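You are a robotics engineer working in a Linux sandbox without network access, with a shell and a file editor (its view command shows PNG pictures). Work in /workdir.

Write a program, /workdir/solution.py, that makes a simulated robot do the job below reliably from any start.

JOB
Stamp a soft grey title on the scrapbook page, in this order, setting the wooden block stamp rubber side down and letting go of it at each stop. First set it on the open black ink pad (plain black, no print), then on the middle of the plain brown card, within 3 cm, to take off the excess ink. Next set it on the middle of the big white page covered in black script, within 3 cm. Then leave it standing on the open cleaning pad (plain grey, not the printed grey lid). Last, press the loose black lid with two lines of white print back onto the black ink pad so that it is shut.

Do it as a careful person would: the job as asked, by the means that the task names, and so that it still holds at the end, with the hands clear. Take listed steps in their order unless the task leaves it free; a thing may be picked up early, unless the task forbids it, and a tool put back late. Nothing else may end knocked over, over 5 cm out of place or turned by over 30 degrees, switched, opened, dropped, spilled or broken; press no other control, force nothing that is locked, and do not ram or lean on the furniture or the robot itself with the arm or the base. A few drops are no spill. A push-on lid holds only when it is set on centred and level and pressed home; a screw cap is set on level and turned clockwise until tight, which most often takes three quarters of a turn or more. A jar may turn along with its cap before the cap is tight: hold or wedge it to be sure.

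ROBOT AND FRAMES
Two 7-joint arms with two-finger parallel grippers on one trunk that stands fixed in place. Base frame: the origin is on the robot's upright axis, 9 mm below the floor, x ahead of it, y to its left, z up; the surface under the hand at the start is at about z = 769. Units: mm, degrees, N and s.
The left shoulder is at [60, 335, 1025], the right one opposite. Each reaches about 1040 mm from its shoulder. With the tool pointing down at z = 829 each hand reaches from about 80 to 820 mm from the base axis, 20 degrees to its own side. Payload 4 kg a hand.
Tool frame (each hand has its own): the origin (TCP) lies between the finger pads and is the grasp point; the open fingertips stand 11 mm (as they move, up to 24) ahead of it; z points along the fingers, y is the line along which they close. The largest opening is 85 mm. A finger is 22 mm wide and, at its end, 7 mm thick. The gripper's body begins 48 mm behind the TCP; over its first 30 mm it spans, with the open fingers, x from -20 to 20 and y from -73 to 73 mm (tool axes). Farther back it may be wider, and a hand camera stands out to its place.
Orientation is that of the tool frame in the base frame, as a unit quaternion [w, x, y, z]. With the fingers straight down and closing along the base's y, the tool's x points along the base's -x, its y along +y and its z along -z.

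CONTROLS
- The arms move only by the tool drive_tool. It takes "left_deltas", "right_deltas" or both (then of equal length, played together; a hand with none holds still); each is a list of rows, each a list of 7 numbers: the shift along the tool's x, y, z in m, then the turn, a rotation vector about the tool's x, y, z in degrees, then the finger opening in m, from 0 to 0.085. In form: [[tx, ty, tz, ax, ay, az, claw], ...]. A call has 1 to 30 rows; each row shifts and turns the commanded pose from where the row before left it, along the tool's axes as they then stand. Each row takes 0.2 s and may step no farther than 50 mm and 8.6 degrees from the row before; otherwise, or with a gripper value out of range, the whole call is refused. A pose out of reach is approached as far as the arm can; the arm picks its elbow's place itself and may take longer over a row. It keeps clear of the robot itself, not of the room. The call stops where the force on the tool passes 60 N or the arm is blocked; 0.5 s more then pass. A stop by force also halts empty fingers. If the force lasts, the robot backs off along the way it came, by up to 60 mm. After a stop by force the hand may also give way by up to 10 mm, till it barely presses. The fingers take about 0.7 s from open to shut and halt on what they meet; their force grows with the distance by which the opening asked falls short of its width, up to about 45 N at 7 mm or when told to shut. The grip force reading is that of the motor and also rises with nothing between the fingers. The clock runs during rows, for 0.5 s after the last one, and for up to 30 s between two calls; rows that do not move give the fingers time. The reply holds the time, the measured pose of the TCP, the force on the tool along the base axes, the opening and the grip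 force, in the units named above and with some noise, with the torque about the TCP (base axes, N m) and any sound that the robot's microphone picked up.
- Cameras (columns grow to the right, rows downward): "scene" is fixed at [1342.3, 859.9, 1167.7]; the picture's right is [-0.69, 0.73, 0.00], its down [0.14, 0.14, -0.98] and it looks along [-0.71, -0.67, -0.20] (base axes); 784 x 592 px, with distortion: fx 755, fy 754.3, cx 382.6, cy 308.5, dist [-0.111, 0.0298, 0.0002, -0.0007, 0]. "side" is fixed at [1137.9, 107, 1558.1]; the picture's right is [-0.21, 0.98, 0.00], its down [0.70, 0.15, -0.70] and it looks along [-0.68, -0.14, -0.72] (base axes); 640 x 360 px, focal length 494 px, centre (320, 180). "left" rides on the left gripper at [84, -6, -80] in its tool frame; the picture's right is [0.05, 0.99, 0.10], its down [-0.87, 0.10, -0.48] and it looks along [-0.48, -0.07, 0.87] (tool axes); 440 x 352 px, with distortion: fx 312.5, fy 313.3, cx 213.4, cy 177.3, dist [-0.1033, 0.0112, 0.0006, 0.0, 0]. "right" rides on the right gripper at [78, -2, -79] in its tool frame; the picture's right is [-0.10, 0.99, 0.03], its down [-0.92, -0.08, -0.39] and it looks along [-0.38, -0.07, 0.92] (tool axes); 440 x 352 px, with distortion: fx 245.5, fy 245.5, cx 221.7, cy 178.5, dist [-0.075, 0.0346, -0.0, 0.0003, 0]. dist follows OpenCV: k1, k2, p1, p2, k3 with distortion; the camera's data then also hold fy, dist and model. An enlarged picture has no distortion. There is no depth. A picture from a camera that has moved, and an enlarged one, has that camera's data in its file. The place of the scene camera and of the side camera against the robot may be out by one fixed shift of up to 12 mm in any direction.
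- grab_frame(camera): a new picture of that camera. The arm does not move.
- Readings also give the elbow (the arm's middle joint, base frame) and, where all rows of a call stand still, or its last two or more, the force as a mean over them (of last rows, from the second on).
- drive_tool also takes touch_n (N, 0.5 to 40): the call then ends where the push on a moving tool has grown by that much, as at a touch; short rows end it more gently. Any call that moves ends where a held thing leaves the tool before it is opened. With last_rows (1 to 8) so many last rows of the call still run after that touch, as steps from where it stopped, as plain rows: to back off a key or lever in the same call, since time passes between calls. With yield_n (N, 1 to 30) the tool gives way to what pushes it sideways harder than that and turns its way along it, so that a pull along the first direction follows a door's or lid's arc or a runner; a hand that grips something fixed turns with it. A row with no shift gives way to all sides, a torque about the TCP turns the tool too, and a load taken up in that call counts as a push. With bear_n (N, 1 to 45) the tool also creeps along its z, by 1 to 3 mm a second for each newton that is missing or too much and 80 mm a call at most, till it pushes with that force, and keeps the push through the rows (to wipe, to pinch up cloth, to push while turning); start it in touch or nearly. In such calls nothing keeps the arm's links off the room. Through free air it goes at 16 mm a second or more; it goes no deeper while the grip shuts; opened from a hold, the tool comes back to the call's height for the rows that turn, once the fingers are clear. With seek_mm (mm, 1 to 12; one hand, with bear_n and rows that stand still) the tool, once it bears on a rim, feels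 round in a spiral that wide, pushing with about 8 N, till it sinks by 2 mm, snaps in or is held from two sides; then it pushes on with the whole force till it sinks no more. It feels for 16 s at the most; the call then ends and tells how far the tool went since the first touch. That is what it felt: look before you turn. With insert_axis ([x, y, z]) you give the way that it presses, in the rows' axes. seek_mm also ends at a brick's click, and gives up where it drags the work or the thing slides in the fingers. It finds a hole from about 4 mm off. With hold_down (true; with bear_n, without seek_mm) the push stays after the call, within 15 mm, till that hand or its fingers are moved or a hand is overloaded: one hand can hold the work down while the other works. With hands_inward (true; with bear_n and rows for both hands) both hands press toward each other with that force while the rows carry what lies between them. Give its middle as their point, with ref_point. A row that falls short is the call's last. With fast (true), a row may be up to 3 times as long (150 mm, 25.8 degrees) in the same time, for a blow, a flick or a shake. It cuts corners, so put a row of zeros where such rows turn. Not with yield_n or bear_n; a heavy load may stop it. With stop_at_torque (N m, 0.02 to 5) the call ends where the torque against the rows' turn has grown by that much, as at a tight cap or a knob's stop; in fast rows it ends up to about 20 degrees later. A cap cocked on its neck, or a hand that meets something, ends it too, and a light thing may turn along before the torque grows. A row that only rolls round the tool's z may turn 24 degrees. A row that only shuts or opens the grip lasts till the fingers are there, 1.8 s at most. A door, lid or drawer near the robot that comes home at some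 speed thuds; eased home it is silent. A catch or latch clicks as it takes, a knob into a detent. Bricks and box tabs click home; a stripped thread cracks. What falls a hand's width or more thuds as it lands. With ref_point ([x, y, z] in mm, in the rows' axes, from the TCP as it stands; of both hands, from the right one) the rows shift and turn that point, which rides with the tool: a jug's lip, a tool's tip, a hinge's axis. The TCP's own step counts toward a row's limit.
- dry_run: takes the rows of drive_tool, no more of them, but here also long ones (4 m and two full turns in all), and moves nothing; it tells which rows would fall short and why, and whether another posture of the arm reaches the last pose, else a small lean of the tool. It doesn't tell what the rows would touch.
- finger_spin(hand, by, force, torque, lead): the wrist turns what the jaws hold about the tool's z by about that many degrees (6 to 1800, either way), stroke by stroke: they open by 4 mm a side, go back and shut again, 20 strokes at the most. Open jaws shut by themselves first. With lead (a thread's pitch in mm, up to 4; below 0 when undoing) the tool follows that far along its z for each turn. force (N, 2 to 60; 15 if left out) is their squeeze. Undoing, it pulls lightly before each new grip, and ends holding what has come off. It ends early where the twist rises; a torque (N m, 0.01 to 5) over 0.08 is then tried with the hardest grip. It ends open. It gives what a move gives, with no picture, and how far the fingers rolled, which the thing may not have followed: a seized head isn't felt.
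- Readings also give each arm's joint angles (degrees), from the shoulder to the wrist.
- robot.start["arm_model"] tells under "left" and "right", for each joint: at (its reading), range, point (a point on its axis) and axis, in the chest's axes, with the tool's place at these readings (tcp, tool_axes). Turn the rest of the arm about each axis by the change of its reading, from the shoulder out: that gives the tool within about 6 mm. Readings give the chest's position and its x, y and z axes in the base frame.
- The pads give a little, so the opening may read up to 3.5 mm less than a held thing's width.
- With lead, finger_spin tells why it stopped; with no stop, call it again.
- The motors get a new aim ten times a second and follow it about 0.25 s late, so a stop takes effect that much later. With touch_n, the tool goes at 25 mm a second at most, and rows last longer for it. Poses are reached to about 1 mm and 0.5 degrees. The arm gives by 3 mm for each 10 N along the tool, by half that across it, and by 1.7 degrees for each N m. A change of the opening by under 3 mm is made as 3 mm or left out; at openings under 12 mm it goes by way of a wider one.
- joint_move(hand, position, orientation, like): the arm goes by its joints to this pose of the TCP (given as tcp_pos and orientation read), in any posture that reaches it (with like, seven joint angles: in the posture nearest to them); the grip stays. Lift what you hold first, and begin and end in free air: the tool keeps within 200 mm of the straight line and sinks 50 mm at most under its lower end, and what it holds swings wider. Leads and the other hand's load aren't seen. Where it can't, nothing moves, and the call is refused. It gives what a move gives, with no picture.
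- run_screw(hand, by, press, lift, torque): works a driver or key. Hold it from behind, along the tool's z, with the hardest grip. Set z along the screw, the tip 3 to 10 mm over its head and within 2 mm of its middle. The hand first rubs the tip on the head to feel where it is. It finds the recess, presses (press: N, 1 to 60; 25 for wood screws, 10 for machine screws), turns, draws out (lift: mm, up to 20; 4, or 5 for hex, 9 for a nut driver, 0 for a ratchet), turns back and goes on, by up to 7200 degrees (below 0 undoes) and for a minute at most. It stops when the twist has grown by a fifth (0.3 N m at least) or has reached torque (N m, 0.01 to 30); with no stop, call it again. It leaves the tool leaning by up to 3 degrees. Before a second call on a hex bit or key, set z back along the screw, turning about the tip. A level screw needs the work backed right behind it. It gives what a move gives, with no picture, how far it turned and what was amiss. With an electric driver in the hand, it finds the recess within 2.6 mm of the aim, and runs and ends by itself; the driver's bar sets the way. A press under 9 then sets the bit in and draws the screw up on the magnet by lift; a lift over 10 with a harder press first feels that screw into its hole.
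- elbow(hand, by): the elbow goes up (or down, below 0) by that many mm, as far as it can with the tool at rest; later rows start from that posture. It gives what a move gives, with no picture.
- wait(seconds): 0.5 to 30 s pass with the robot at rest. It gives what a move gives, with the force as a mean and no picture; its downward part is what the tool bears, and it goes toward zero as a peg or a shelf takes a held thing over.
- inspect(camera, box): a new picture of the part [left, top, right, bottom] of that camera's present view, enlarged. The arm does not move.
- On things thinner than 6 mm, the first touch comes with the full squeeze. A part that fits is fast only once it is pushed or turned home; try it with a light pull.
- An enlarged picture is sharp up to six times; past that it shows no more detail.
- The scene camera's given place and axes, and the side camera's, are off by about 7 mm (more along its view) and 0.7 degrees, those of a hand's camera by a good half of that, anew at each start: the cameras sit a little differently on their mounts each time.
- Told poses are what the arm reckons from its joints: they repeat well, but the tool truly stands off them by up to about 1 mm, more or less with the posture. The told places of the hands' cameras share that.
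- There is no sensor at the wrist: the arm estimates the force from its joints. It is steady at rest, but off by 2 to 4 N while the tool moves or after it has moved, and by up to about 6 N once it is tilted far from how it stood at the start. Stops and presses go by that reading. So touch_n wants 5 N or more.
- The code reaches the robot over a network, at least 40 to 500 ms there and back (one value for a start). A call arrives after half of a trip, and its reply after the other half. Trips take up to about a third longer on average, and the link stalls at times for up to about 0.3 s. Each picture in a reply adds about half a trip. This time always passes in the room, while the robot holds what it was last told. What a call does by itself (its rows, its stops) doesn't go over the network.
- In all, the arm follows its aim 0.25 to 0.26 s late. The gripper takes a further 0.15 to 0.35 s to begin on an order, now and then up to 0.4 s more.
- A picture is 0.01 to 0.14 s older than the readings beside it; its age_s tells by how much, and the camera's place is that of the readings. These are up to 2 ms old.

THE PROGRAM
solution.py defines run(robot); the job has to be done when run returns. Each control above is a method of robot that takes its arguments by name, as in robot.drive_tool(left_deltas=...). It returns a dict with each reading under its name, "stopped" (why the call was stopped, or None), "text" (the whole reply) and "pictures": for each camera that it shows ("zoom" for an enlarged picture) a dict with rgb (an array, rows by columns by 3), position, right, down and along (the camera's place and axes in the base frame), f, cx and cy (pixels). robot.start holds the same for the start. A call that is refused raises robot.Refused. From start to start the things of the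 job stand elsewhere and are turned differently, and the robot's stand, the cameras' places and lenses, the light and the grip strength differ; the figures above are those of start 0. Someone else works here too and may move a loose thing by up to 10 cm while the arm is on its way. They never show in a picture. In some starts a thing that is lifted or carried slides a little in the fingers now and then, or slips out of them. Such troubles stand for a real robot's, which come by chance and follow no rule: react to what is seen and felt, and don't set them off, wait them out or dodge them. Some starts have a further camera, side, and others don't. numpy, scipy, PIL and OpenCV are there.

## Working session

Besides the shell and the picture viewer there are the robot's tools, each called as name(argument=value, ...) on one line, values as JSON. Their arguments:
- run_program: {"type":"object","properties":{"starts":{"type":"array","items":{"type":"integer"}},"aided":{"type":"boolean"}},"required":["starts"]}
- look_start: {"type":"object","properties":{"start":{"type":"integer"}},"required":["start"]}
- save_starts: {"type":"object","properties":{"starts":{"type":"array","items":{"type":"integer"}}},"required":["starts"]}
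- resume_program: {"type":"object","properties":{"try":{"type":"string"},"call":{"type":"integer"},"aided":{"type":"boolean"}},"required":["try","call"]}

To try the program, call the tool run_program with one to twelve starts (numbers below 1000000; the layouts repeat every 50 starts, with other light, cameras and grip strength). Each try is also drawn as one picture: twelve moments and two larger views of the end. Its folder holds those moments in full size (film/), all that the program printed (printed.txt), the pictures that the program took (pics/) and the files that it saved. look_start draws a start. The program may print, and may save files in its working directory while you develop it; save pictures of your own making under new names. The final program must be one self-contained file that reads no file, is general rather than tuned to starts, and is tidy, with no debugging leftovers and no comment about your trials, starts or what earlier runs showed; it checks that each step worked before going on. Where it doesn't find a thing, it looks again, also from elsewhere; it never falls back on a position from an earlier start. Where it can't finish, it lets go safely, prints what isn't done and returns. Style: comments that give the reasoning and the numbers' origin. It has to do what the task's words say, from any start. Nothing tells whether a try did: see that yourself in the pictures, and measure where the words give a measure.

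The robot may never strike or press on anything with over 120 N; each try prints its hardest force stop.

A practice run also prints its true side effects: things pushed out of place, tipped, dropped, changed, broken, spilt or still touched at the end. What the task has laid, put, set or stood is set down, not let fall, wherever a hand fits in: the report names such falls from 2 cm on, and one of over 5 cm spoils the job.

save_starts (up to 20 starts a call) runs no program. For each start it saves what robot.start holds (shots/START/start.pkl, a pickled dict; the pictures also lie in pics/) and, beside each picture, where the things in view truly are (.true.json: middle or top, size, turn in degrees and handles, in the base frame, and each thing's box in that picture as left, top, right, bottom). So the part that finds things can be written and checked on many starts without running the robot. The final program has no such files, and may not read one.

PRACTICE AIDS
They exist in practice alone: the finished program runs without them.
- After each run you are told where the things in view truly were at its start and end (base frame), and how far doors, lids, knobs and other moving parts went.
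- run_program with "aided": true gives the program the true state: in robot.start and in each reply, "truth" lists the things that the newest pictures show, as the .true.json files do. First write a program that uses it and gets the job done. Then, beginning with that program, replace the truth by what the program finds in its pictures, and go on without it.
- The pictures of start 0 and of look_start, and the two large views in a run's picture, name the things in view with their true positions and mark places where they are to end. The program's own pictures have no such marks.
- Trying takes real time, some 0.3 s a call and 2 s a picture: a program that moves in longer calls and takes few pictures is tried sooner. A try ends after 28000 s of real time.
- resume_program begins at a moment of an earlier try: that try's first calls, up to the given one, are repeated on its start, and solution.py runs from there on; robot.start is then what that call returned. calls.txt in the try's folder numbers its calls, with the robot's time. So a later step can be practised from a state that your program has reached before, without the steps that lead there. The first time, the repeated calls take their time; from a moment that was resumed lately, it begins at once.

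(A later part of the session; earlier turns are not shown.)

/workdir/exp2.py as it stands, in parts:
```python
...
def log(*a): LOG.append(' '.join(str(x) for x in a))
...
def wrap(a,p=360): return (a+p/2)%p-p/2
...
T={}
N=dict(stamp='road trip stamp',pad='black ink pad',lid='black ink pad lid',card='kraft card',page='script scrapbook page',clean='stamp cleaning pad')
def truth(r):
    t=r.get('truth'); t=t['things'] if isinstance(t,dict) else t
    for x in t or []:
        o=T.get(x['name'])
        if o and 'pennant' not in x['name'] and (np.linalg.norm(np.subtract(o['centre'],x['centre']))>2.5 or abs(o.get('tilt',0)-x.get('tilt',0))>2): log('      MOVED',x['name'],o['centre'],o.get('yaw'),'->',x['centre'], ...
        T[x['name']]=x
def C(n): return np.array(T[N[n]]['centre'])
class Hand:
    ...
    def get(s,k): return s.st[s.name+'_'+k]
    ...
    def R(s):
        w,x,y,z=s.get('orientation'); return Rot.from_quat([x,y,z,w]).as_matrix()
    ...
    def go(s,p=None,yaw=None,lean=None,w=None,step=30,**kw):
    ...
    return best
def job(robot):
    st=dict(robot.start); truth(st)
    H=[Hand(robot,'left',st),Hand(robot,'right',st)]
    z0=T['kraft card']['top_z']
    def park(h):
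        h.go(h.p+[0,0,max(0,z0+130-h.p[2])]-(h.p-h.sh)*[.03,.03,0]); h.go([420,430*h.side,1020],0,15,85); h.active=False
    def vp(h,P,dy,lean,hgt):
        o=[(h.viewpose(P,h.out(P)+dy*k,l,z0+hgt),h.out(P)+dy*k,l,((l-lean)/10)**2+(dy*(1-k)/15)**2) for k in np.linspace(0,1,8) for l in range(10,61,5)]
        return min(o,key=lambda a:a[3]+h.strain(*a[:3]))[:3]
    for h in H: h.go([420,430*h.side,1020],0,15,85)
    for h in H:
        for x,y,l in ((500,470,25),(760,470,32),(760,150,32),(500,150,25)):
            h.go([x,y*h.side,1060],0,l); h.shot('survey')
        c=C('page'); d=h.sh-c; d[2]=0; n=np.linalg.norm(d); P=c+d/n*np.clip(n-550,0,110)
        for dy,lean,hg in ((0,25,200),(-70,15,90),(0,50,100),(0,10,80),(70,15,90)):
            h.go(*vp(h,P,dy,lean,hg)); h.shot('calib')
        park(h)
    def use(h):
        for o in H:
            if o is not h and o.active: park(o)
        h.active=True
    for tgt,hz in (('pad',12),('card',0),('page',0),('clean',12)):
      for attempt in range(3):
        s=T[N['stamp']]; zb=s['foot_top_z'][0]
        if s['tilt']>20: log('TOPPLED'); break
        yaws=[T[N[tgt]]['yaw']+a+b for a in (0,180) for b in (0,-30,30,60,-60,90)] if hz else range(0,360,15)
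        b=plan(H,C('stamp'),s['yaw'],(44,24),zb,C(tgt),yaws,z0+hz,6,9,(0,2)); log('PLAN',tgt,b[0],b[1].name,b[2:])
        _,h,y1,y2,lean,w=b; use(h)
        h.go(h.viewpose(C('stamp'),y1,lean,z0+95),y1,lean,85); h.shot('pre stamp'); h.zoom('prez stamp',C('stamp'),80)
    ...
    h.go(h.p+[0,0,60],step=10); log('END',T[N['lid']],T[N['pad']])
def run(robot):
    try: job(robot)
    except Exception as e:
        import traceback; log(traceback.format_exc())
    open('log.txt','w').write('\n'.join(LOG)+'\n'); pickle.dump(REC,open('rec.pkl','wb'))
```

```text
truly, at the start (base frame, mm): road trip stamp middle [583.0, -42.0, 778.0], turned -97.0 degrees; black ink pad middle [654.0, -46.0, 771.0], turned 77.0 degrees; kraft card middle [559.0, -479.0, 766.0], its own corners [[509.0, -440.0, 766.0], [508.0, -517.0, 766.0], [610.0, -517.0, 766.0], [610.0, -441.0, 766.0]], 100% lying open; script scrapbook page middle [642.0, -265.0, 766.0], its own corners [[498.0, -105.0, 766.0], [481.0, -409.0, 766.0], [786.0, -425.0, 766.0], [802.0, -121.0, 766.0]], 100% lying open; stamp cleaning pad middle [758.0, -260.0, 772.0], turned 144.0 degrees; mint card middle [537.0, 144.0, 766.0], its own corners [[486.0, 182.0, 766.0], [486.0, 106.0, 766.0], [587.0, 105.0, 766.0], [588.0, 181.0, 766.0]], 100% lying open; paper burnisher middle [534.0, 22.0, 768.0], turned 19.0 degrees; ink dauber middle [497.0, 311.0, 793.0], turned -93.0 degrees; glue stick cap middle [635.0, 316.0, 845.0], turned -109.0 degrees; glue stick middle [635.0, 316.0, 806.0], turned -109.0 degrees; long white offcut middle [375.0, -564.0, 764.0], its own corners [[371.0, -485.0, 764.0], [370.0, -643.0, 764.0], [379.0, -643.0, 764.0], [380.0, -485.0, 764.0]], 100% lying open; pink dotted paper middle [700.0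, 153.0, 766.0], its own corners [[621.0, 225.0, 766.0], [628.0, 73.0, 766.0], [780.0, 80.0, 766.0], [773.0, 232.0, 766.0]], 100% lying open; embossing crank middle [734.0, 334.0, 888.0], turned to 0.0 degrees (shut 0.0, open 1440.0); green sprig paper middle [707.0, 160.0, 766.0], its own corners [[634.0, 240.0, 766.0], [628.0, 88.0, 766.0], [780.0, 81.0, 766.0], [786.0, 233.0, 766.0]], 100% lying open; coffee mug middle [710.0, -571.0, 812.0], turned -97.0 degrees; yellow check paper middle [713.0, 168.0, 766.0], its own corners [[648.0, 253.0, 766.0], [628.0, 102.0, 766.0], [779.0, 83.0, 766.0], [799.0, 234.0, 766.0]], 100% lying open
truly, at the end (base frame, mm): road trip stamp middle [758.0, -261.0, 791.0], turned -156.0 degrees; black ink pad middle [654.0, -47.0, 771.0], turned 77.0 degrees; kraft card middle [559.0, -479.0, 766.0], its own corners [[509.0, -440.0, 766.0], [508.0, -516.0, 766.0], [609.0, -517.0, 766.0], [611.0, -441.0, 766.0]], 100% lying open; script scrapbook page middle [642.0, -264.0, 766.0], its own corners [[499.0, -102.0, 766.0], [480.0, -406.0, 766.0], [784.0, -426.0, 766.0], [803.0, -121.0, 766.0]], 100% lying open; stamp cleaning pad middle [758.0, -260.0, 772.0], turned 144.0 degrees; black ink pad lid middle [654.0, -47.0, 777.0], turned -103.0 degrees; paper burnisher middle [534.0, 22.0, 768.0], turned 19.0 degrees; pink dotted paper middle [700.0, 153.0, 766.0], its own corners [[621.0, 225.0, 766.0], [628.0, 73.0, 766.0], [780.0, 80.0, 766.0], [773.0, 232.0, 766.0]], 100% lying open; green sprig paper middle [707.0, 160.0, 766.0], its own corners [[634.0, 240.0, 766.0], [628.0, 88.0, 766.0], [780.0, 81.0, 766.0], [786.0, 233.0, 766.0]], 100% lying open; yellow check paper middle [713.0, 168.0, 766.0], its own corners [[648.0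, 253.0, 766.0], [628.0, 102.0, 766.0], [779.0, 83.0, 766.0], [799.0, 234.0, 766.0]], 100% lying open; mint card middle [537.0, 144.0, 766.0], its own corners [[486.0, 182.0, 766.0], [486.0, 106.0, 766.0], [587.0, 105.0, 766.0], [588.0, 181.0, 766.0]], 100% lying open; ink dauber middle [497.0, 311.0, 793.0], turned -93.0 degrees; teal ink pad lid middle [926.0, -135.0, 777.0], turned -93.0 degrees; teal ink pad middle [926.0, -135.0, 771.0], turned -93.0 degrees; embossing folder's lid middle [623.0, 435.0, 803.0], turned to -0.0 degrees (shut 0.0, open 110.0); glue stick cap middle [635.0, 316.0, 845.0], turned -109.0 degrees
truly, parts that move: embossing crank turns from 0 (shut) to 1440 (open) degrees: 0 at the start, 0 to 0 on the way, 0 at the end; embossing folder's lid turns from 0 (shut) to 110 (open) degrees: -0 at the start, -0 to -0 on the way, -0 at the end; embossing folder slides from 0 (shut) to 200 (open) mm: 0 at the start, 0 to 0 on the way, 0 at the end; paper pad's cover turns from 0 (shut) to 180 (open) degrees: -0 at the start, -0 to -0 on the way, -0 at the end

start 13: the program ran to its end; ended at 251 s after 190 calls; force stops 0; side effects: none; picture: runs/009_start13/film.png
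truly, at the start (base frame, mm): road trip stamp middle [610.0, -76.0, 774.0], turned 117.0 degrees; black ink pad middle [718.0, -99.0, 767.0], turned -120.0 degrees; kraft card middle [583.0, -517.0, 761.0], its own corners [[532.0, -481.0, 761.0], [534.0, -557.0, 761.0], [635.0, -554.0, 761.0], [633.0, -478.0, 761.0]], 100% lying open; script scrapbook page middle [658.0, -301.0, 761.0], its own corners [[509.0, -145.0, 761.0], [503.0, -450.0, 761.0], [808.0, -456.0, 761.0], [814.0, -151.0, 761.0]], 100% lying open; stamp cleaning pad middle [887.0, -254.0, 767.0], turned -176.0 degrees; glue stick cap middle [618.0, 258.0, 841.0], turned -141.0 degrees; mint card middle [539.0, 104.0, 761.0], its own corners [[488.0, 141.0, 761.0], [490.0, 65.0, 761.0], [591.0, 67.0, 761.0], [589.0, 143.0, 761.0]], 100% lying open; ink dauber middle [494.0, 270.0, 789.0], turned -91.0 degrees; glue stick middle [618.0, 258.0, 802.0], turned -141.0 degrees; paper burnisher middle [530.0, 2.0, 764.0], turned 12.0 degrees; embossing crank middle [725.0, 288.0, 884.0], turned to 0.0 degrees (shut 0.0, open 1440.0); pink dotted paper middle [703.0, 119.0, 762.0], its own corners [[621.0, 189.0, 762.0], [633.0, 37.0, 762.0], [785.0, 49.0, 762.0], [773.0, 201.0, 762.0]], 100% lying open; green sprig paper middle [709.0, 127.0, 762.0], its own corners [[633.0, 203.0, 762.0], [632.0, 51.0, 762.0], [785.0, 50.0, 762.0], [786.0, 202.0, 762.0]], 100% lying open; yellow check paper middle [715.0, 134.0, 761.0], its own corners [[647.0, 218.0, 761.0], [632.0, 66.0, 761.0], [784.0, 51.0, 761.0], [798.0, 203.0, 761.0]], 100% lying open; embossing folder's lid middle [629.0, 403.0, 799.0], turned to -0.0 degrees (shut 0.0, open 110.0); embossing folder middle [632.0, 403.0, 794.0], slid to 0.0 (shut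 0.0, open 200.0)
truly, at the end (base frame, mm): road trip stamp middle [888.0, -254.0, 786.0], turned -177.0 degrees; black ink pad middle [716.0, -99.0, 767.0], turned -120.0 degrees; kraft card middle [580.0, -521.0, 761.0], its own corners [[529.0, -483.0, 761.0], [529.0, -559.0, 761.0], [631.0, -559.0, 761.0], [631.0, -483.0, 761.0]], 100% lying open; script scrapbook page middle [658.0, -301.0, 761.0], its own corners [[509.0, -146.0, 761.0], [503.0, -451.0, 761.0], [807.0, -457.0, 761.0], [814.0, -152.0, 761.0]], 100% lying open; stamp cleaning pad middle [887.0, -254.0, 767.0], turned -176.0 degrees; black ink pad lid middle [721.0, -98.0, 777.0], turned -120.0 degrees; paper burnisher middle [530.0, 2.0, 764.0], turned 12.0 degrees; pink dotted paper middle [703.0, 119.0, 762.0], its own corners [[621.0, 189.0, 762.0], [633.0, 37.0, 762.0], [785.0, 49.0, 762.0], [773.0, 201.0, 762.0]], 100% lying open; teal ink pad lid middle [938.0, -161.0, 772.0], turned -91.0 degrees; teal ink pad middle [938.0, -161.0, 767.0], turned -91.0 degrees; green sprig paper middle [709.0, 127.0, 762.0], its own corners [[633.0, 203.0, 762.0], [632.0, 51.0, 762.0], [785.0, 50.0, 762.0], [786.0, 202.0, 762.0]], 100% lying open; yellow check paper middle [715.0, 134.0, 761.0], its own corners [[647.0, 218.0, 761.0], [632.0, 66.0, 761.0], [784.0, 51.0, 761.0], [798.0, 203.0, 761.0]], 100% lying open; paper pad's cover middle [894.0, 110.0, 767.0], turned to -0.0 degrees (shut 0.0, open 180.0); teal dotted pad sheet middle [894.0, 110.0, 765.0], its own corners [[821.0, 188.0, 765.0], [817.0, 36.0, 765.0], [968.0, 32.0, 766.0], [972.0, 184.0, 766.0]], 100% lying open; blue check pad sheet middle [894.0, 110.0, 765.0], its own corners [[821.0, 188.0, 764.0], [817.0, 36.0, 764.0], [968.0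, 32.0, 765.0], [972.0, 184.0, 765.0]], 100% lying open; yellow leaf pad sheet middle [894.0, 110.0, 764.0], its own corners [[821.0, 188.0, 764.0], [817.0, 36.0, 764.0], [968.0, 32.0, 765.0], [972.0, 184.0, 765.0]], 100% lying open
truly, parts that move: embossing crank turns from 0 (shut) to 1440 (open) degrees: 0 at the start, 0 to 0 on the way, 0 at the end; embossing folder's lid turns from 0 (shut) to 110 (open) degrees: -0 at the start, -0 to -0 on the way, -0 at the end; embossing folder slides from 0 (shut) to 200 (open) mm: 0 at the start, 0 to 0 on the way, 0 at the end; paper pad's cover turns from 0 (shut) to 180 (open) degrees: -0 at the start, -0 to -0 on the way, -0 at the end; album cover turns from 0 (shut) to 180 (open) degrees: -0 at the start, -0 to -0 on the way, -0 at the end

start 28: the program ran to its end; ended at 309 s after 190 calls; force stops 0; side effects: none; picture: runs/009_start28/film.png
truly, at the start (base frame, mm): road trip stamp middle [547.0, -39.0, 767.0], turned -18.0 degrees; black ink pad middle [729.0, 58.0, 760.0], turned 109.0 degrees; kraft card middle [645.0, -454.0, 755.0], its own corners [[589.0, -424.0, 755.0], [601.0, -499.0, 755.0], [701.0, -483.0, 755.0], [689.0, -408.0, 755.0]], 100% lying open; script scrapbook page middle [691.0, -229.0, 755.0], its own corners [[522.0, -95.0, 755.0], [557.0, -398.0, 755.0], [860.0, -363.0, 755.0], [825.0, -61.0, 754.0]], 100% lying open; stamp cleaning pad middle [854.0, -72.0, 761.0], turned -25.0 degrees; glue stick cap middle [613.0, 331.0, 834.0], turned -87.0 degrees; ink dauber middle [452.0, 315.0, 782.0], turned -84.0 degrees; embossing crank middle [664.0, 355.0, 877.0], turned to 0.0 degrees (shut 0.0, open 1440.0); glue stick middle [613.0, 331.0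, 795.0], turned -87.0 degrees; mint card middle [519.0, 156.0, 755.0], its own corners [[463.0, 186.0, 755.0], [475.0, 111.0, 755.0], [576.0, 127.0, 755.0], [564.0, 202.0, 755.0]], 100% lying open; embossing folder's lid middle [537.0, 434.0, 792.0], turned to -0.0 degrees (shut 0.0, open 110.0); embossing folder middle [540.0, 435.0, 787.0], slid to 0.0 (shut 0.0, open 200.0); pink dotted paper middle [680.0, 193.0, 755.0], its own corners [[589.0, 251.0, 755.0], [621.0, 102.0, 755.0], [770.0, 134.0, 755.0], [738.0, 283.0, 755.0]], 100% lying open; green sprig paper middle [685.0, 201.0, 755.0], its own corners [[600.0, 267.0, 755.0], [618.0, 116.0, 755.0], [770.0, 135.0, 755.0], [751.0, 286.0, 755.0]], 100% lying open; yellow check paper middle [690.0, 210.0, 755.0], its own corners [[611.0, 283.0, 755.0], [616.0, 131.0, 755.0], [769.0, 136.0, 755.0], [763.0, 289.0, 755.0]], 100% lying open; embossing machine middle [641.0, 458.0, 811.0], turned -77.0 degrees
truly, at the end (base frame, mm): road trip stamp middle [854.0, -72.0, 779.0], turned 5.0 degrees; black ink pad middle [729.0, 59.0, 760.0], turned 109.0 degrees; kraft card middle [646.0, -453.0, 755.0], its own corners [[589.0, -424.0, 755.0], [602.0, -499.0, 755.0], [702.0, -482.0, 755.0], [690.0, -407.0, 755.0]], 100% lying open; script scrapbook page middle [691.0, -229.0, 755.0], its own corners [[522.0, -95.0, 755.0], [557.0, -398.0, 755.0], [859.0, -364.0, 755.0], [825.0, -61.0, 754.0]], 100% lying open; stamp cleaning pad middle [854.0, -73.0, 760.0], turned -25.0 degrees; black ink pad lid middle [730.0, 56.0, 768.0], turned -71.0 degrees; pink dotted paper middle [680.0, 193.0, 755.0], its own corners [[589.0, 251.0, 755.0], [621.0, 102.0, 755.0], [770.0, 134.0, 755.0], [738.0, 283.0, 755.0]], 100%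 lying open; green sprig paper middle [685.0, 201.0, 755.0], its own corners [[600.0, 267.0, 755.0], [618.0, 116.0, 755.0], [770.0, 135.0, 755.0], [751.0, 286.0, 755.0]], 100% lying open; yellow check paper middle [690.0, 210.0, 755.0], its own corners [[611.0, 283.0, 755.0], [616.0, 131.0, 755.0], [769.0, 136.0, 755.0], [763.0, 289.0, 755.0]], 100% lying open; paper burnisher middle [559.0, 46.0, 757.0], turned 27.0 degrees; paper pad's cover middle [870.0, 209.0, 760.0], turned to -0.0 degrees (shut 0.0, open 180.0); teal dotted pad sheet middle [870.0, 209.0, 758.0], its own corners [[787.0, 277.0, 758.0], [804.0, 125.0, 758.0], [954.0, 141.0, 759.0], [937.0, 293.0, 759.0]], 100% lying open; grey honeycomb pad sheet middle [870.0, 209.0, 756.0], its own corners [[787.0, 277.0, 756.0], [804.0, 125.0, 756.0], [954.0, 141.0, 756.0], [937.0, 293.0, 756.0]], 100% lying open; paper pad middle [872.0, 209.0, 758.0], turned -84.0 degrees; mint card middle [519.0, 156.0, 755.0], its own corners [[463.0, 186.0, 755.0], [475.0, 111.0, 755.0], [576.0, 127.0, 755.0], [564.0, 202.0, 755.0]], 100% lying open; teal ink pad lid middle [949.0, -54.0, 766.0], turned -84.0 degrees
truly, parts that move: embossing crank turns from 0 (shut) to 1440 (open) degrees: 0 at the start, 0 to 0 on the way, 0 at the end; embossing folder's lid turns from 0 (shut) to 110 (open) degrees: -0 at the start, -0 to -0 on the way, -0 at the end; embossing folder slides from 0 (shut) to 200 (open) mm: 0 at the start, 0 to 0 on the way, 0 at the end; punch lever turns from 0 (shut) to 12 (open) degrees: -0 at the start, -0 to -0 on the way, -0 at the end; paper pad's cover turns from 0 (shut) to 180 (open) degrees: -0 at the start, -0 to -0 on the way, -0 at the end; album cover turns from 0 (shut) to 180 (open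) degrees: -0 at the start, -0 to -0 on the way, -0 at the end

start 33: the program ran to its end; ended at 318 s after 209 calls; force stops 0; side effects: none; picture: runs/009_start33/film.png
truly, at the start (base frame, mm): road trip stamp middle [635.0, -9.0, 771.0], turned -58.0 degrees; black ink pad middle [704.0, 37.0, 764.0], turned -56.0 degrees; kraft card middle [657.0, -436.0, 758.0], its own corners [[601.0, -407.0, 758.0], [613.0, -482.0, 758.0], [713.0, -466.0, 758.0], [701.0, -391.0, 758.0]], 100% lying open; script scrapbook page middle [702.0, -212.0, 758.0], its own corners [[533.0, -78.0, 758.0], [569.0, -381.0, 758.0], [871.0, -345.0, 758.0], [836.0, -43.0, 758.0]], 100% lying open; stamp cleaning pad middle [875.0, -312.0, 764.0], turned 52.0 degrees; glue stick cap middle [555.0, 332.0, 837.0], turned -58.0 degrees; glue stick middle [555.0, 332.0, 798.0], turned -58.0 degrees; ink dauber middle [462.0, 332.0, 786.0], turned -84.0 degrees; mint card middle [530.0, 173.0, 758.0], its own corners [[473.0, 203.0, 758.0], [486.0, 128.0, 758.0], [586.0, 144.0, 758.0], [574.0, 219.0, 758.0]], 100% lying open; paper burnisher middle [522.0, 71.0, 761.0], turned 21.0 degrees; embossing crank middle [718.0, 419.0, 881.0], turned to 0.0 degrees (shut 0.0, open 1440.0); pink dotted paper middle [690.0, 210.0, 759.0], its own corners [[599.0, 268.0, 759.0], [631.0, 119.0, 759.0], [780.0, 152.0, 759.0], [748.0, 301.0, 759.0]], 100% lying open; green sprig paper middle [695.0, 219.0, 758.0], its own corners [[609.0, 285.0, 758.0], [629.0, 133.0, 758.0], [780.0, 153.0, 758.0], [761.0, 304.0, 758.0]], 100% lying open; yellow check paper middle [700.0, 227.0, 758.0], its own corners [[621.0, 300.0, 758.0], [627.0, 148.0, 758.0], [779.0, 154.0, 758.0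], [773.0, 306.0, 758.0]], 100% lying open; embossing folder's lid middle [604.0, 516.0, 796.0], turned to -0.0 degrees (shut 0.0, open 110.0); long white offcut middle [490.0, -552.0, 756.0], its own corners [[472.0, -474.0, 756.0], [499.0, -630.0, 756.0], [508.0, -629.0, 756.0], [481.0, -473.0, 756.0]], 100% lying open
truly, at the end (base frame, mm): road trip stamp middle [876.0, -312.0, 783.0], turned -8.0 degrees; black ink pad middle [702.0, 37.0, 764.0], turned -55.0 degrees; kraft card middle [659.0, -441.0, 758.0], its own corners [[604.0, -410.0, 758.0], [613.0, -485.0, 758.0], [714.0, -473.0, 758.0], [705.0, -397.0, 758.0]], 100% lying open; script scrapbook page middle [702.0, -212.0, 758.0], its own corners [[533.0, -78.0, 758.0], [569.0, -381.0, 758.0], [871.0, -345.0, 758.0], [836.0, -43.0, 758.0]], 100% lying open; stamp cleaning pad middle [875.0, -312.0, 764.0], turned 52.0 degrees; black ink pad lid middle [704.0, 40.0, 773.0], turned -55.0 degrees; pink dotted paper middle [690.0, 210.0, 759.0], its own corners [[599.0, 268.0, 759.0], [631.0, 119.0, 759.0], [780.0, 152.0, 759.0], [748.0, 301.0, 759.0]], 100% lying open; green sprig paper middle [695.0, 219.0, 758.0], its own corners [[609.0, 285.0, 758.0], [629.0, 133.0, 758.0], [780.0, 153.0, 758.0], [761.0, 304.0, 758.0]], 100% lying open; paper burnisher middle [522.0, 71.0, 761.0], turned 21.0 degrees; yellow check paper middle [700.0, 227.0, 758.0], its own corners [[621.0, 300.0, 758.0], [627.0, 148.0, 758.0], [779.0, 154.0, 758.0], [773.0, 306.0, 758.0]], 100% lying open; mint card middle [530.0, 173.0, 758.0], its own corners [[473.0, 203.0, 758.0], [486.0, 128.0, 758.0], [586.0, 144.0, 758.0], [574.0, 219.0, 758.0]], 100% lying open; glue stick cap middle [555.0, 332.0, 837.0], turned -58.0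 degrees; ink dauber middle [462.0, 332.0, 786.0], turned -84.0 degrees; paper pad's cover middle [880.0, 227.0, 764.0], turned to -0.0 degrees (shut 0.0, open 180.0); teal dotted pad sheet middle [880.0, 227.0, 761.0], its own corners [[797.0, 295.0, 761.0], [814.0, 143.0, 761.0], [964.0, 160.0, 762.0], [947.0, 311.0, 762.0]], 100% lying open; blue check pad sheet middle [880.0, 227.0, 761.0], its own corners [[797.0, 295.0, 761.0], [814.0, 143.0, 761.0], [964.0, 160.0, 762.0], [947.0, 311.0, 762.0]], 100% lying open
truly, parts that move: embossing crank turns from 0 (shut) to 1440 (open) degrees: 0 at the start, 0 to 0 on the way, 0 at the end; embossing folder's lid turns from 0 (shut) to 110 (open) degrees: -0 at the start, -0 to -0 on the way, -0 at the end; embossing folder slides from 0 (shut) to 200 (open) mm: 0 at the start, 0 to 0 on the way, 0 at the end; punch lever turns from 0 (shut) to 12 (open) degrees: -0 at the start, -0 to -0 on the way, -0 at the end; paper pad's cover turns from 0 (shut) to 180 (open) degrees: -0 at the start, -0 to -0 on the way, -0 at the end

start 10: the program ran to its end; ended at 191 s after 103 calls; force stops 0; side effects: none; picture: runs/009_start10/film.png
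truly, at the start (base frame, mm): road trip stamp middle [647.0, -75.0, 776.0], turned -89.0 degrees; black ink pad middle [609.0, 5.0, 769.0], turned 180.0 degrees; kraft card middle [569.0, -481.0, 763.0], its own corners [[517.0, -443.0, 763.0], [518.0, -520.0, 763.0], [620.0, -518.0, 763.0], [619.0, -442.0, 763.0]], 100% lying open; script scrapbook page middle [646.0, -265.0, 763.0], its own corners [[498.0, -108.0, 763.0], [489.0, -413.0, 763.0], [794.0, -422.0, 763.0], [803.0, -117.0, 763.0]], 100% lying open; stamp cleaning pad middle [785.0, -403.0, 769.0], turned -87.0 degrees; glue stick cap middle [623.0, 285.0, 842.0], turned -79.0 degrees; mint card middle [530.0, 141.0, 763.0], its own corners [[479.0, 178.0, 763.0], [480.0, 102.0, 763.0], [582.0, 104.0, 763.0], [581.0, 180.0, 763.0]], 100% lying open; glue stick middle [623.0, 285.0, 803.0], turned -79.0 degrees; ink dauber middle [486.0, 308.0, 791.0], turned -92.0 degrees; paper burnisher middle [512.0, 1.0, 766.0], turned -53.0 degrees; pink dotted paper middle [694.0, 154.0, 764.0], its own corners [[613.0, 225.0, 764.0], [623.0, 73.0, 764.0], [775.0, 84.0, 764.0], [765.0, 236.0, 764.0]], 100% lying open; embossing crank middle [690.0, 357.0, 886.0], turned to 0.0 degrees (shut 0.0, open 1440.0); green sprig paper middle [700.0, 162.0, 763.0], its own corners [[626.0, 240.0, 763.0], [623.0, 87.0, 763.0], [775.0, 85.0, 763.0], [778.0, 237.0, 763.0]], 100% lying open; yellow check paper middle [707.0, 170.0, 763.0], its own corners [[639.0, 254.0, 763.0], [623.0, 102.0, 763.0], [774.0, 86.0, 763.0], [790.0, 238.0, 763.0]], 100% lying open; embossing folder's lid middle [590.0, 469.0, 801.0], turned to -0.0 degrees (shut 0.0, open 110.0); embossing folder middle [594.0, 469.0, 796.0], slid to 0.0 (shut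 0.0, open 200.0)
truly, at the end (base frame, mm): road trip stamp middle [568.0, -482.0, 776.0], turned -90.0 degrees; black ink pad middle [609.0, 5.0, 769.0], turned 180.0 degrees; kraft card middle [569.0, -481.0, 763.0], its own corners [[517.0, -443.0, 763.0], [519.0, -520.0, 763.0], [620.0, -518.0, 763.0], [619.0, -442.0, 763.0]], 100% lying open; script scrapbook page middle [646.0, -265.0, 763.0], its own corners [[498.0, -108.0, 763.0], [489.0, -413.0, 763.0], [794.0, -422.0, 763.0], [803.0, -117.0, 763.0]], 100% lying open; stamp cleaning pad middle [785.0, -403.0, 769.0], turned -87.0 degrees; yellow honeycomb tag middle [547.0, -629.0, 777.0], its own corners [[545.0, -612.0, 776.0], [537.0, -645.0, 777.0], [553.0, -647.0, 777.0], [554.0, -613.0, 776.0]], 100% lying open; cream paper strip middle [603.0, -627.0, 776.0], its own corners [[527.0, -613.0, 776.0], [526.0, -629.0, 776.0], [678.0, -641.0, 776.0], [679.0, -625.0, 776.0]], 100% lying open; floral die cut middle [520.0, -637.0, 777.0], its own corners [[514.0, -615.0, 778.0], [507.0, -656.0, 777.0], [526.0, -659.0, 777.0], [533.0, -618.0, 778.0]], 100% lying open; narrow paper strip middle [510.0, -634.0, 776.0], its own corners [[462.0, -619.0, 775.0], [460.0, -627.0, 775.0], [558.0, -648.0, 776.0], [559.0, -640.0, 776.0]], 100% lying open; black paper pennant middle [498.0, -649.0, 777.0], its own corners [[506.0, -638.0, 777.0], [489.0, -648.0, 777.0], [501.0, -657.0, 777.0], [506.0, -638.0, 777.0]], 100% lying open; coffee mug middle [722.0, -569.0, 809.0], turned -96.0 degrees; sage flowered scrap middle [473.0, -645.0, 775.0], its own corners [[457.0, -627.0, 774.0], [454.0, -658.0, 774.0], [489.0, -662.0, 776.0], [493.0, -631.0, 776.0]], 100% lying open; mini album middle [594.0, -672.0, 769.0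], turned -93.0 degrees; white square card middle [526.0, -675.0, 776.0], its own corners [[493.0, -633.0, 776.0], [483.0, -708.0, 776.0], [558.0, -718.0, 776.0], [569.0, -643.0, 777.0]], 100% lying open; long white offcut middle [387.0, -570.0, 761.0], its own corners [[380.0, -492.0, 761.0], [384.0, -650.0, 761.0], [393.0, -649.0, 761.0], [389.0, -491.0, 761.0]], 100% lying open; gear lever photo middle [602.0, -677.0, 780.0], its own corners [[528.0, -623.0, 783.0], [524.0, -724.0, 778.0], [676.0, -731.0, 778.0], [681.0, -630.0, 783.0]], 100% lying open
truly, parts that move: embossing crank turns from 0 (shut) to 1440 (open) degrees: 0 at the start, 0 to 0 on the way, 0 at the end; embossing folder's lid turns from 0 (shut) to 110 (open) degrees: -0 at the start, -0 to -0 on the way, -0 at the end; embossing folder slides from 0 (shut) to 200 (open) mm: 0 at the start, 0 to 0 on the way, 0 at the end; paper pad's cover turns from 0 (shut) to 180 (open) degrees: -0 at the start, -0 to -0 on the way, -0 at the end
```

```bash
cd /workdir; for d in runs/009*; do echo == $d; python3 - $d <<'E'
import sys,re
for l in open(sys.argv[1]+'/log.txt'):
    if l.startswith('SEAT'): print(l[:13],re.findall(r"'centre': (\[[^]]*\])|'tilt': (\d+)",l))
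    elif 'heard' in l: print(l[:6],re.findall(r'F \[[^]]*\]',l),l[l.index('{'):].strip())
    elif re.search('LOST|OFFSET|Error|Refused|TOPPLED|NO LID|reach|left the tool|PLAN lid|MOVED (kraft|script|stamp clean|black ink pad \[|coffee)',l): print(l.strip()[:190])
E
done 2>/dev/null
```

```text
== runs/009_start1
PLAN lid 1.2504505634148777 right (0.0, -31.0, 34, 79)
OFFSET [-0.6 -1.8  0. ]
SEAT dz 11.80 [('[730.0, -29.0, 782.0]', ''), ('', '0'), ('[729.0, -30.0, 772.0]', ''), ('', '0')]
231.7  ['F [-4.2, -0.7, 16.2]'] {'heard': 'snap'}
== runs/009_start10
188.3 right [ 558. -470.  858.] -90 19 err [ 2.4 -2.6 -6.5] F [-1.7, 0.0, -0.5] w 84.8 0.0 q [  33   91  116  102   93  -97 -175]  {'right hand out of reach, approached as far as the arm can
Refused: row 1 steps farther than a row can; nothing moved
== runs/009_start13
137.2 right [ 543. -477.  826.] -30 19 err [18.4 34.8  0.3] F [1.9, 2.8, -0.5] w 13.3 0.1 q [-29  38 -29 109  56  30 -70] stopped in row 18 (right hand): the held thing left the tool; the co
LOST
MOVED kraft card [583.0, -517.0, 761.0] None -> [582.0, -520.0, 761.0] None None
PLAN lid 0.6144757987841893 right (-1.0, -30.0, 28, 79)
OFFSET [ 0.2 -1.   0. ]
SEAT dz 11.89 [('[719.0, -98.0, 777.0]', ''), ('', '0'), ('[718.0, -99.0, 767.0]', ''), ('', '0')]
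MOVED black ink pad [719.0, -98.0, 767.0] -120.0 -> [716.0, -99.0, 767.0] -120.0 0
== runs/009_start17
PLAN lid 0.6387154709009083 right (1.0, -26.0, 19, 79)
OFFSET [2.4 1.6 0. ]
SEAT dz 12.19 [('[564.0, 13.0, 775.0]', ''), ('', '0'), ('[563.0, 15.0, 765.0]', ''), ('', '0')]
280.5  ['F [-2.2, -1.6, 14.2]'] {'heard': 'snap'}
== runs/009_start19
PLAN lid 1.4674233152854985 right (2.0, 5.0, 37, 79)
OFFSET [-1.9 -1.3  0. ]
SEAT dz 12.0  [('[681.0, 63.0, 784.0]', ''), ('', '0'), ('[683.0, 61.0, 774.0]', ''), ('', '0')]
MOVED black ink pad [684.0, 62.0, 774.0] 95.0 -> [682.0, 60.0, 774.0] 95.0 0
== runs/009_start2
PLAN lid 0.7290225303479435 right (-2.0, 78.0, 25, 79)
OFFSET [0.8 0.9 0. ]
SEAT dz 11.90 [('[628.0, -9.0, 784.0]', ''), ('', '0'), ('[627.0, -8.0, 774.0]', ''), ('', '0')]
233.4  ['F [-5.3, -3.9, 20.1]'] {'heard': 'snap'}
== runs/009_start21
PLAN lid 0.45058243153459115 right (-3.0, -13.0, 28, 79)
OFFSET [-1.7  1.1  0. ]
SEAT dz 14.5  [('[653.0, -46.0, 781.0]', ''), ('', '0'), ('[655.0, -45.0, 771.0]', ''), ('', '0')]
230.9  ['F [-2.4, -2.1, 20.0]'] {'heard': 'snap'}
== runs/009_start26
PLAN lid 1.2156069408488244 left (3.0, -56.0, 19, 79)
OFFSET [-2.6  0.9  0. ]
SEAT dz 12.20 [('[645.0, 65.0, 784.0]', ''), ('', '0'), ('[648.0, 63.0, 774.0]', ''), ('', '0')]
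278.3  ['F [-4.1, 1.5, 13.6]'] {'heard': 'snap'}
== runs/009_start28
162.1 right [ 595. -430.  820.] -15 28 err [ 8.100e+01  3.131e+02 -2.000e-01] F [0.5, 0.3, 1.6] w 15.9 0.1 q [ 16  49 -19  86  59  38 -85] stopped in row 11 (right hand): the held thing left
LOST
PLAN lid 0.8113272688059291 right (6.0, 19.0, 34, 79)
OFFSET [0.2 1.9 0. ]
SEAT dz 11.5  [('[730.0, 56.0, 770.0]', ''), ('', '1'), ('[729.0, 58.0, 760.0]', ''), ('', '0')]
== runs/009_start33
MOVED kraft card [657.0, -436.0, 758.0] None -> [659.0, -443.0, 758.0] None None
185.1 right [ 646. -194.  822.] -15 19 err [-0.9 -3.3 -0.1] F [-0.2, 0.0, 0.3] w 13.3 0.1 q [  6  45 -19  91  42  37 -66] stopped in row 13 (right hand): the held thing left the tool; the co
LOST
209.3 right [ 697. -211.  822.] -15 19 err [ 0.5 -0.1 -0.9] F [0.6, 1.1, 0.6] w 16.4 0.3 q [  3  50 -22  79  40  43 -57] stopped in row 3 (right hand): the held thing left the tool; the comm
LOST
PLAN lid 1.3479587646423676 right (6.0, 34.0, 37, 79)
OFFSET [ 1.4 -0.2  0. ]
SEAT dz 14.80 [('[705.0, 39.0, 774.0]', ''), ('', '0'), ('[704.0, 37.0, 764.0]', ''), ('', '0')]
MOVED black ink pad [705.0, 38.0, 764.0] -55.0 -> [702.0, 37.0, 764.0] -55.0 0
```

```bash
cd /workdir
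grep ' right ' runs/009_start10/log.txt | sed -e 's/err .* q / /' | cut -c1-90 | awk 'NR>4' | awk '{print}' | head -34; grep -A12 SEAT runs/009_start13/log.txt | sed -e 's/ q \[[^]]*\]//' | cut -c1-130 | tail -12;  grep -B1 -A3 'left the tool' runs/009_start{13,28}/log.txt | grep MOVED | cut -c1-150
```

```text
84.1 right [ 500. -150. 1060.] 0 25  [  5  10 -29 100  24  52 -45]  
88.4 right [ 598. -285.  963.] 7 25  [-17  24 -29 102  21  33 -15]  
93.6 right [ 596. -272.  853.] -53 15  [ 13  38  -2  92  21  46 -81]  
99.2 right [ 562. -286.  863.] 7 40  [ 39  35  49 133  53 -34 -57]  
104.4 right [ 607. -279.  843.] 7 10  [  34   45   48   95  134  -50 -141]  
109.7 right [ 614. -278.  853.] 67 15  [ 15  43  30  88 139 -57 -82]  
113.1 right [ 597. -279.  893.] 67 15  [ 16  38  31  89 140 -60 -83]  
116.6 right [ 420. -430. 1020.] 0 15  [  39    0   60  114  173  -52 -155]  
PLAN card 3.045907268005821 right (30.0, 0.0, 19, 44)
155.7 right [602. -11. 858.] 30 19  [  53   46   40   86  136  -43 -147]  
159.8 right [606.   2. 839.] 30 19  [  53   48   38   86  135  -41 -148]  
162.3 right [606.   2. 804.] 30 19  [  52   51   36   86  132  -37 -146]  
163.9 right [607.   2. 804.] 30 19  [  52   51   36   86  132  -37 -146]  
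166.4 right [607.   2. 807.] 30 19  [  52   51   36   87  132  -37 -145]  
167.8 right [606.   2. 825.] 30 19  [  53   50   38   86  134  -40 -147]  
173.7 right [ 535. -490.  825.] 0 19  [  -1   36   32  113  120  -31 -103]  
176.9 right [ 565. -481.  825.] 0 19  [   2   38   34  109  122  -33 -109]  
178.8 right [ 565. -481.  801.] 0 19  [   0   41   31  110  117  -30 -104]  
180.9 right [ 565. -481.  796.] 0 19  [   0   41   30  110  116  -29 -103]  
182.5 right [ 564. -481.  795.] 0 19  [   0   41   30  110  116  -29 -103]  
184.2 right [ 565. -481.  836.] 0 19  [   4   38   36  108  123  -34 -110]  
PLAN page 1.516405060918185 right (-90.0, -30.0, 19, 24)
188.3 right [ 558. -470.  858.] -90 19  [  33   91  116  102   93  -97 -175]  {'right hand
231.8 right [719. -98. 793.] -30 28 err [0. 0. 0.] F [0.2, 2.2, 1.9] w 85.3 0.1  
      MOVED black ink pad lid [719.0, -98.0, 777.0] -120.0 -> [720.0, -98.0, 777.0] -120.0 6
233.2 right [719. -98. 833.] -30 28 err [-0.8 -0.4  0.9] F [0.7, 2.5, 1.3] w 85.3 0.0  
234.2 right [687. -61. 846.] -30 28 err [ 0.6 -0.6 -0.7] F [1.6, 1.7, 0.6] w 85.3 0.0  
238.2 right [724. -97. 837.] 20 6 err [-0.3  1.2 -0.2] F [0.7, 1.2, -0.9] w 0.0 24.3  
239.1 right [724. -97. 810.] 20 6 err [ 0.1 -0.5  0.6] F [2.0, 1.1, -1.5] w 0.0 23.7  
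241.5 right [724. -97. 794.] 20 6 err [ 0.5 -0.8 11.7] F [1.3, 0.9, 1.5] w 0.0 23.7 stopped in row 9 (right hand): the force on th
      MOVED black ink pad lid [720.0, -98.0, 777.0] -120.0 -> [720.0, -98.0, 777.0] -120.0 0
242.8 right [725. -98. 802.] 20 6 err [0.3 0.1 3.7] F [0.2, 0.3, 6.3] w 0.0 23.8  
244.2 right [725. -98. 802.] 20 6 err [0.1 0.  3.8] F [0.5, 0.4, 11.0] w 0.0 24.2  
245.6 right [725. -98. 801.] 20 6 err [0.8 0.6 3.9] F [-1.3, 0.2, 14.4] w 0.0 23.9  
246.9 right [726. -97. 801.] 20 6 err [0.5 0.1 4. ] F [-1.0, 0.7, 18.7] w 0.0 24.1  
runs/009_start13/log.txt-      MOVED road trip stamp [718.0, -100.0, 789.0] 150.0 -> [718.0, -100.0, 807.0] 150.0 1
runs/009_start13/log.txt-      MOVED road trip stamp [718.0, -100.0, 807.0] 150.0 -> [592.0, -386.0, 774.0] 147.0 0
runs/009_start28/log.txt-      MOVED road trip stamp [729.0, 58.0, 782.0] -13.0 -> [728.0, 58.0, 801.0] -13.0 0
runs/009_start28/log.txt-      MOVED road trip stamp [728.0, 58.0, 801.0] -13.0 -> [712.0, -41.0, 767.0] -36.0 0
```

```bash
cd /workdir; grep -B4 SEAT runs/009_start13/log.txt | grep -v MOVED| cut -c1-60; awk '$2>222 && $2<232' runs/009_start13/calls.txt | tr '\n' ';'; python3 - <<'E'
s=open('exp2.py').read()
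a=s.index('def job(robot)'); b=s.index('def run(robot)')
s=s[:a]+'''def job(robot):
    st=dict(robot.start); st.update(robot.wait(seconds=.5)); r=robot.grab_frame(camera='right'); st['pictures']=r['pictures']; truth(r)
    h=Hand(robot,'right',st); h.yaw=-30;h.lean=28;h.w=72
    rng=np.random.default_rng(0); ztop=h.p[2]
    def state(): return C('lid')-C('pad'),T[N['lid']]['tilt'],wrap(T[N['lid']]['yaw']-T[N['pad']]['yaw'],180),'pad',C('pad')[:2],'z',round(h.p[2]-ztop,1),'F',h.get('force')[2]
    for i in range(16):
        mg=(0,1,1.5,2.5)[i//2%4]; an=rng.uniform(0,6.28)
        p=h.p+C('pad')-C('lid')+mg*np.array([np.cos(an),np.sin(an),0]); p[2]=ztop-3
        h.go(p,h.yaw+wrap(T[N['pad']]['yaw']-T[N['lid']]['yaw'],180)); h.go(p)
        h.go(p+[0,0,-14],step=.7,touch_n=5); log('##',i%2,mg,'touch',*state())
        dn=h.R.T@[0,0,-1.]
        if i%2==0:
            r=robot.drive_tool(right_deltas=[[0,0,0,0,0,0,.072]]*3,bear_n=8,seek_mm=3,insert_axis=[float(v) for v in dn]); st.update(r); truth(r)
            log('##      seek',*state(),r['stopped'],{k:v for k,v in r.items() if not k.startswith(('left_','right_','left joints','right joints','chest','text','pictures','truth','time','stopped'))})
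        else:
            t=np.arange(0,61); pts=np.c_[t/60*4*np.cos(t*.6),t/60*4*np.sin(t*.6),0*t]; pts[-1]=0; d=np.diff(pts,axis=0)@h.R/1000
            for k in (0,30):
                r=robot.drive_tool(right_deltas=[[*map(float,v),0,0,0,.072] for v in d[k:k+30]]); st.update(r); truth(r); log('##      spiral',*state(),r.get('heard'))
        h.go([h.p[0],h.p[1],ztop+3],step=3); h.go([h.p[0],h.p[1],ztop],step=3)
        if C('pad')[2]>769 or h.get('width')<76: break
'''+s[b:]
open('solution.py','w').write(s)
E
```

```text
226.6 right [719. -99. 799.] -30 28 err [-0.6  0.5  0.3] F [
230.7 right [719. -99. 781.] -30 28 err [ 0.5  0.6 11.9] F [
SEAT dz 11.899999999999977 {'name': 'black ink pad lid', 'ce
165 222.8 s drive_tool;166 223.9 s wait;167 224.0 s grab_frame;168 224.0 s inspect;169 225.8 s drive_tool;170 226.6 s drive_tool;171 227.6 s wait;172 227.7 s grab_frame;173 227.8 s inspect;174 230.7 s drive_tool;175 231.8 s drive_tool;
```

resume_program(try="009_start13", call=170, aided=true)

```text
start 13: the program ran to its end; ended at 585 s after 106 calls; force stops 0; side effects: ink black/cap is still touched; picture: runs/010_start13/film.png
truly, at the start (base frame, mm): road trip stamp middle [610.0, -76.0, 774.0], turned 117.0 degrees; black ink pad middle [718.0, -99.0, 767.0], turned -120.0 degrees; kraft card middle [583.0, -517.0, 761.0], its own corners [[532.0, -481.0, 761.0], [534.0, -557.0, 761.0], [635.0, -554.0, 761.0], [633.0, -478.0, 761.0]], 100% lying open; script scrapbook page middle [658.0, -301.0, 761.0], its own corners [[509.0, -145.0, 761.0], [503.0, -450.0, 761.0], [808.0, -456.0, 761.0], [814.0, -151.0, 761.0]], 100% lying open; stamp cleaning pad middle [887.0, -254.0, 767.0], turned -176.0 degrees; glue stick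 cap middle [618.0, 258.0, 841.0], turned -141.0 degrees; mint card middle [539.0, 104.0, 761.0], its own corners [[488.0, 141.0, 761.0], [490.0, 65.0, 761.0], [591.0, 67.0, 761.0], [589.0, 143.0, 761.0]], 100% lying open; ink dauber middle [494.0, 270.0, 789.0], turned -91.0 degrees; glue stick middle [618.0, 258.0, 802.0], turned -141.0 degrees; paper burnisher middle [530.0, 2.0, 764.0], turned 12.0 degrees; embossing crank middle [725.0, 288.0, 884.0], turned to 0.0 degrees (shut 0.0, open 1440.0); pink dotted paper middle [703.0, 119.0, 762.0], its own corners [[621.0, 189.0, 762.0], [633.0, 37.0, 762.0], [785.0, 49.0, 762.0], [773.0, 201.0, 762.0]], 100% lying open; green sprig paper middle [709.0, 127.0, 762.0], its own corners [[633.0, 203.0, 762.0], [632.0, 51.0, 762.0], [785.0, 50.0, 762.0], [786.0, 202.0, 762.0]], 100% lying open; yellow check paper middle [715.0, 134.0, 761.0], its own corners [[647.0, 218.0, 761.0], [632.0, 66.0, 761.0], [784.0, 51.0, 761.0], [798.0, 203.0, 761.0]], 100% lying open; embossing folder's lid middle [629.0, 403.0, 799.0], turned to -0.0 degrees (shut 0.0, open 110.0); embossing folder middle [632.0, 403.0, 794.0], slid to 0.0 (shut 0.0, open 200.0)
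truly, at the end (base frame, mm): road trip stamp middle [888.0, -254.0, 786.0], turned -177.0 degrees; black ink pad middle [694.0, -102.0, 767.0], turned -118.0 degrees; kraft card middle [580.0, -521.0, 761.0], its own corners [[529.0, -483.0, 761.0], [529.0, -559.0, 761.0], [631.0, -559.0, 761.0], [631.0, -483.0, 761.0]], 100% lying open; script scrapbook page middle [658.0, -306.0, 761.0], its own corners [[511.0, -148.0, 761.0], [500.0, -453.0, 761.0], [805.0, -463.0, 761.0], [816.0, -159.0, 761.0]], 100% lying open; stamp cleaning pad middle [887.0, -254.0, 767.0], turned -176.0 degrees; black ink pad lid middle [696.0, -100.0, 784.0], turned -118.0 degrees; paper burnisher middle [530.0, 2.0, 764.0], turned 12.0 degrees; pink dotted paper middle [703.0, 119.0, 762.0], its own corners [[621.0, 189.0, 762.0], [633.0, 37.0, 762.0], [785.0, 49.0, 762.0], [773.0, 201.0, 762.0]], 100% lying open; green sprig paper middle [709.0, 127.0, 762.0], its own corners [[633.0, 203.0, 762.0], [632.0, 51.0, 762.0], [785.0, 50.0, 762.0], [786.0, 202.0, 762.0]], 100% lying open; yellow check paper middle [715.0, 134.0, 761.0], its own corners [[647.0, 218.0, 761.0], [632.0, 66.0, 761.0], [784.0, 51.0, 761.0], [798.0, 203.0, 761.0]], 100% lying open; teal ink pad lid middle [938.0, -161.0, 772.0], turned -91.0 degrees; teal ink pad middle [938.0, -161.0, 767.0], turned -91.0 degrees; mint card middle [539.0, 104.0, 761.0], its own corners [[488.0, 141.0, 761.0], [490.0, 65.0, 761.0], [591.0, 67.0, 761.0], [589.0, 143.0, 761.0]], 100% lying open; paper pad's cover middle [894.0, 110.0, 767.0], turned to -0.0 degrees (shut 0.0, open 180.0); teal dotted pad sheet middle [894.0, 110.0, 765.0], its own corners [[821.0, 188.0, 765.0], [817.0, 36.0, 765.0], [968.0, 32.0, 766.0], [972.0,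 184.0, 766.0]], 100% lying open; blue check pad sheet middle [894.0, 110.0, 765.0], its own corners [[821.0, 188.0, 764.0], [817.0, 36.0, 764.0], [968.0, 32.0, 765.0], [972.0, 184.0, 765.0]], 100% lying open
truly, parts that move: embossing crank turns from 0 (shut) to 1440 (open) degrees: 0 at the start, 0 to 0 on the way, 0 at the end; embossing folder's lid turns from 0 (shut) to 110 (open) degrees: -0 at the start, -0 to -0 on the way, -0 at the end; embossing folder slides from 0 (shut) to 200 (open) mm: 0 at the start, 0 to 0 on the way, 0 at the end; paper pad's cover turns from 0 (shut) to 180 (open) degrees: -0 at the start, -0 to -0 on the way, -0 at the end; album cover turns from 0 (shut) to 180 (open) degrees: -0 at the start, -0 to -0 on the way, -0 at the end
```

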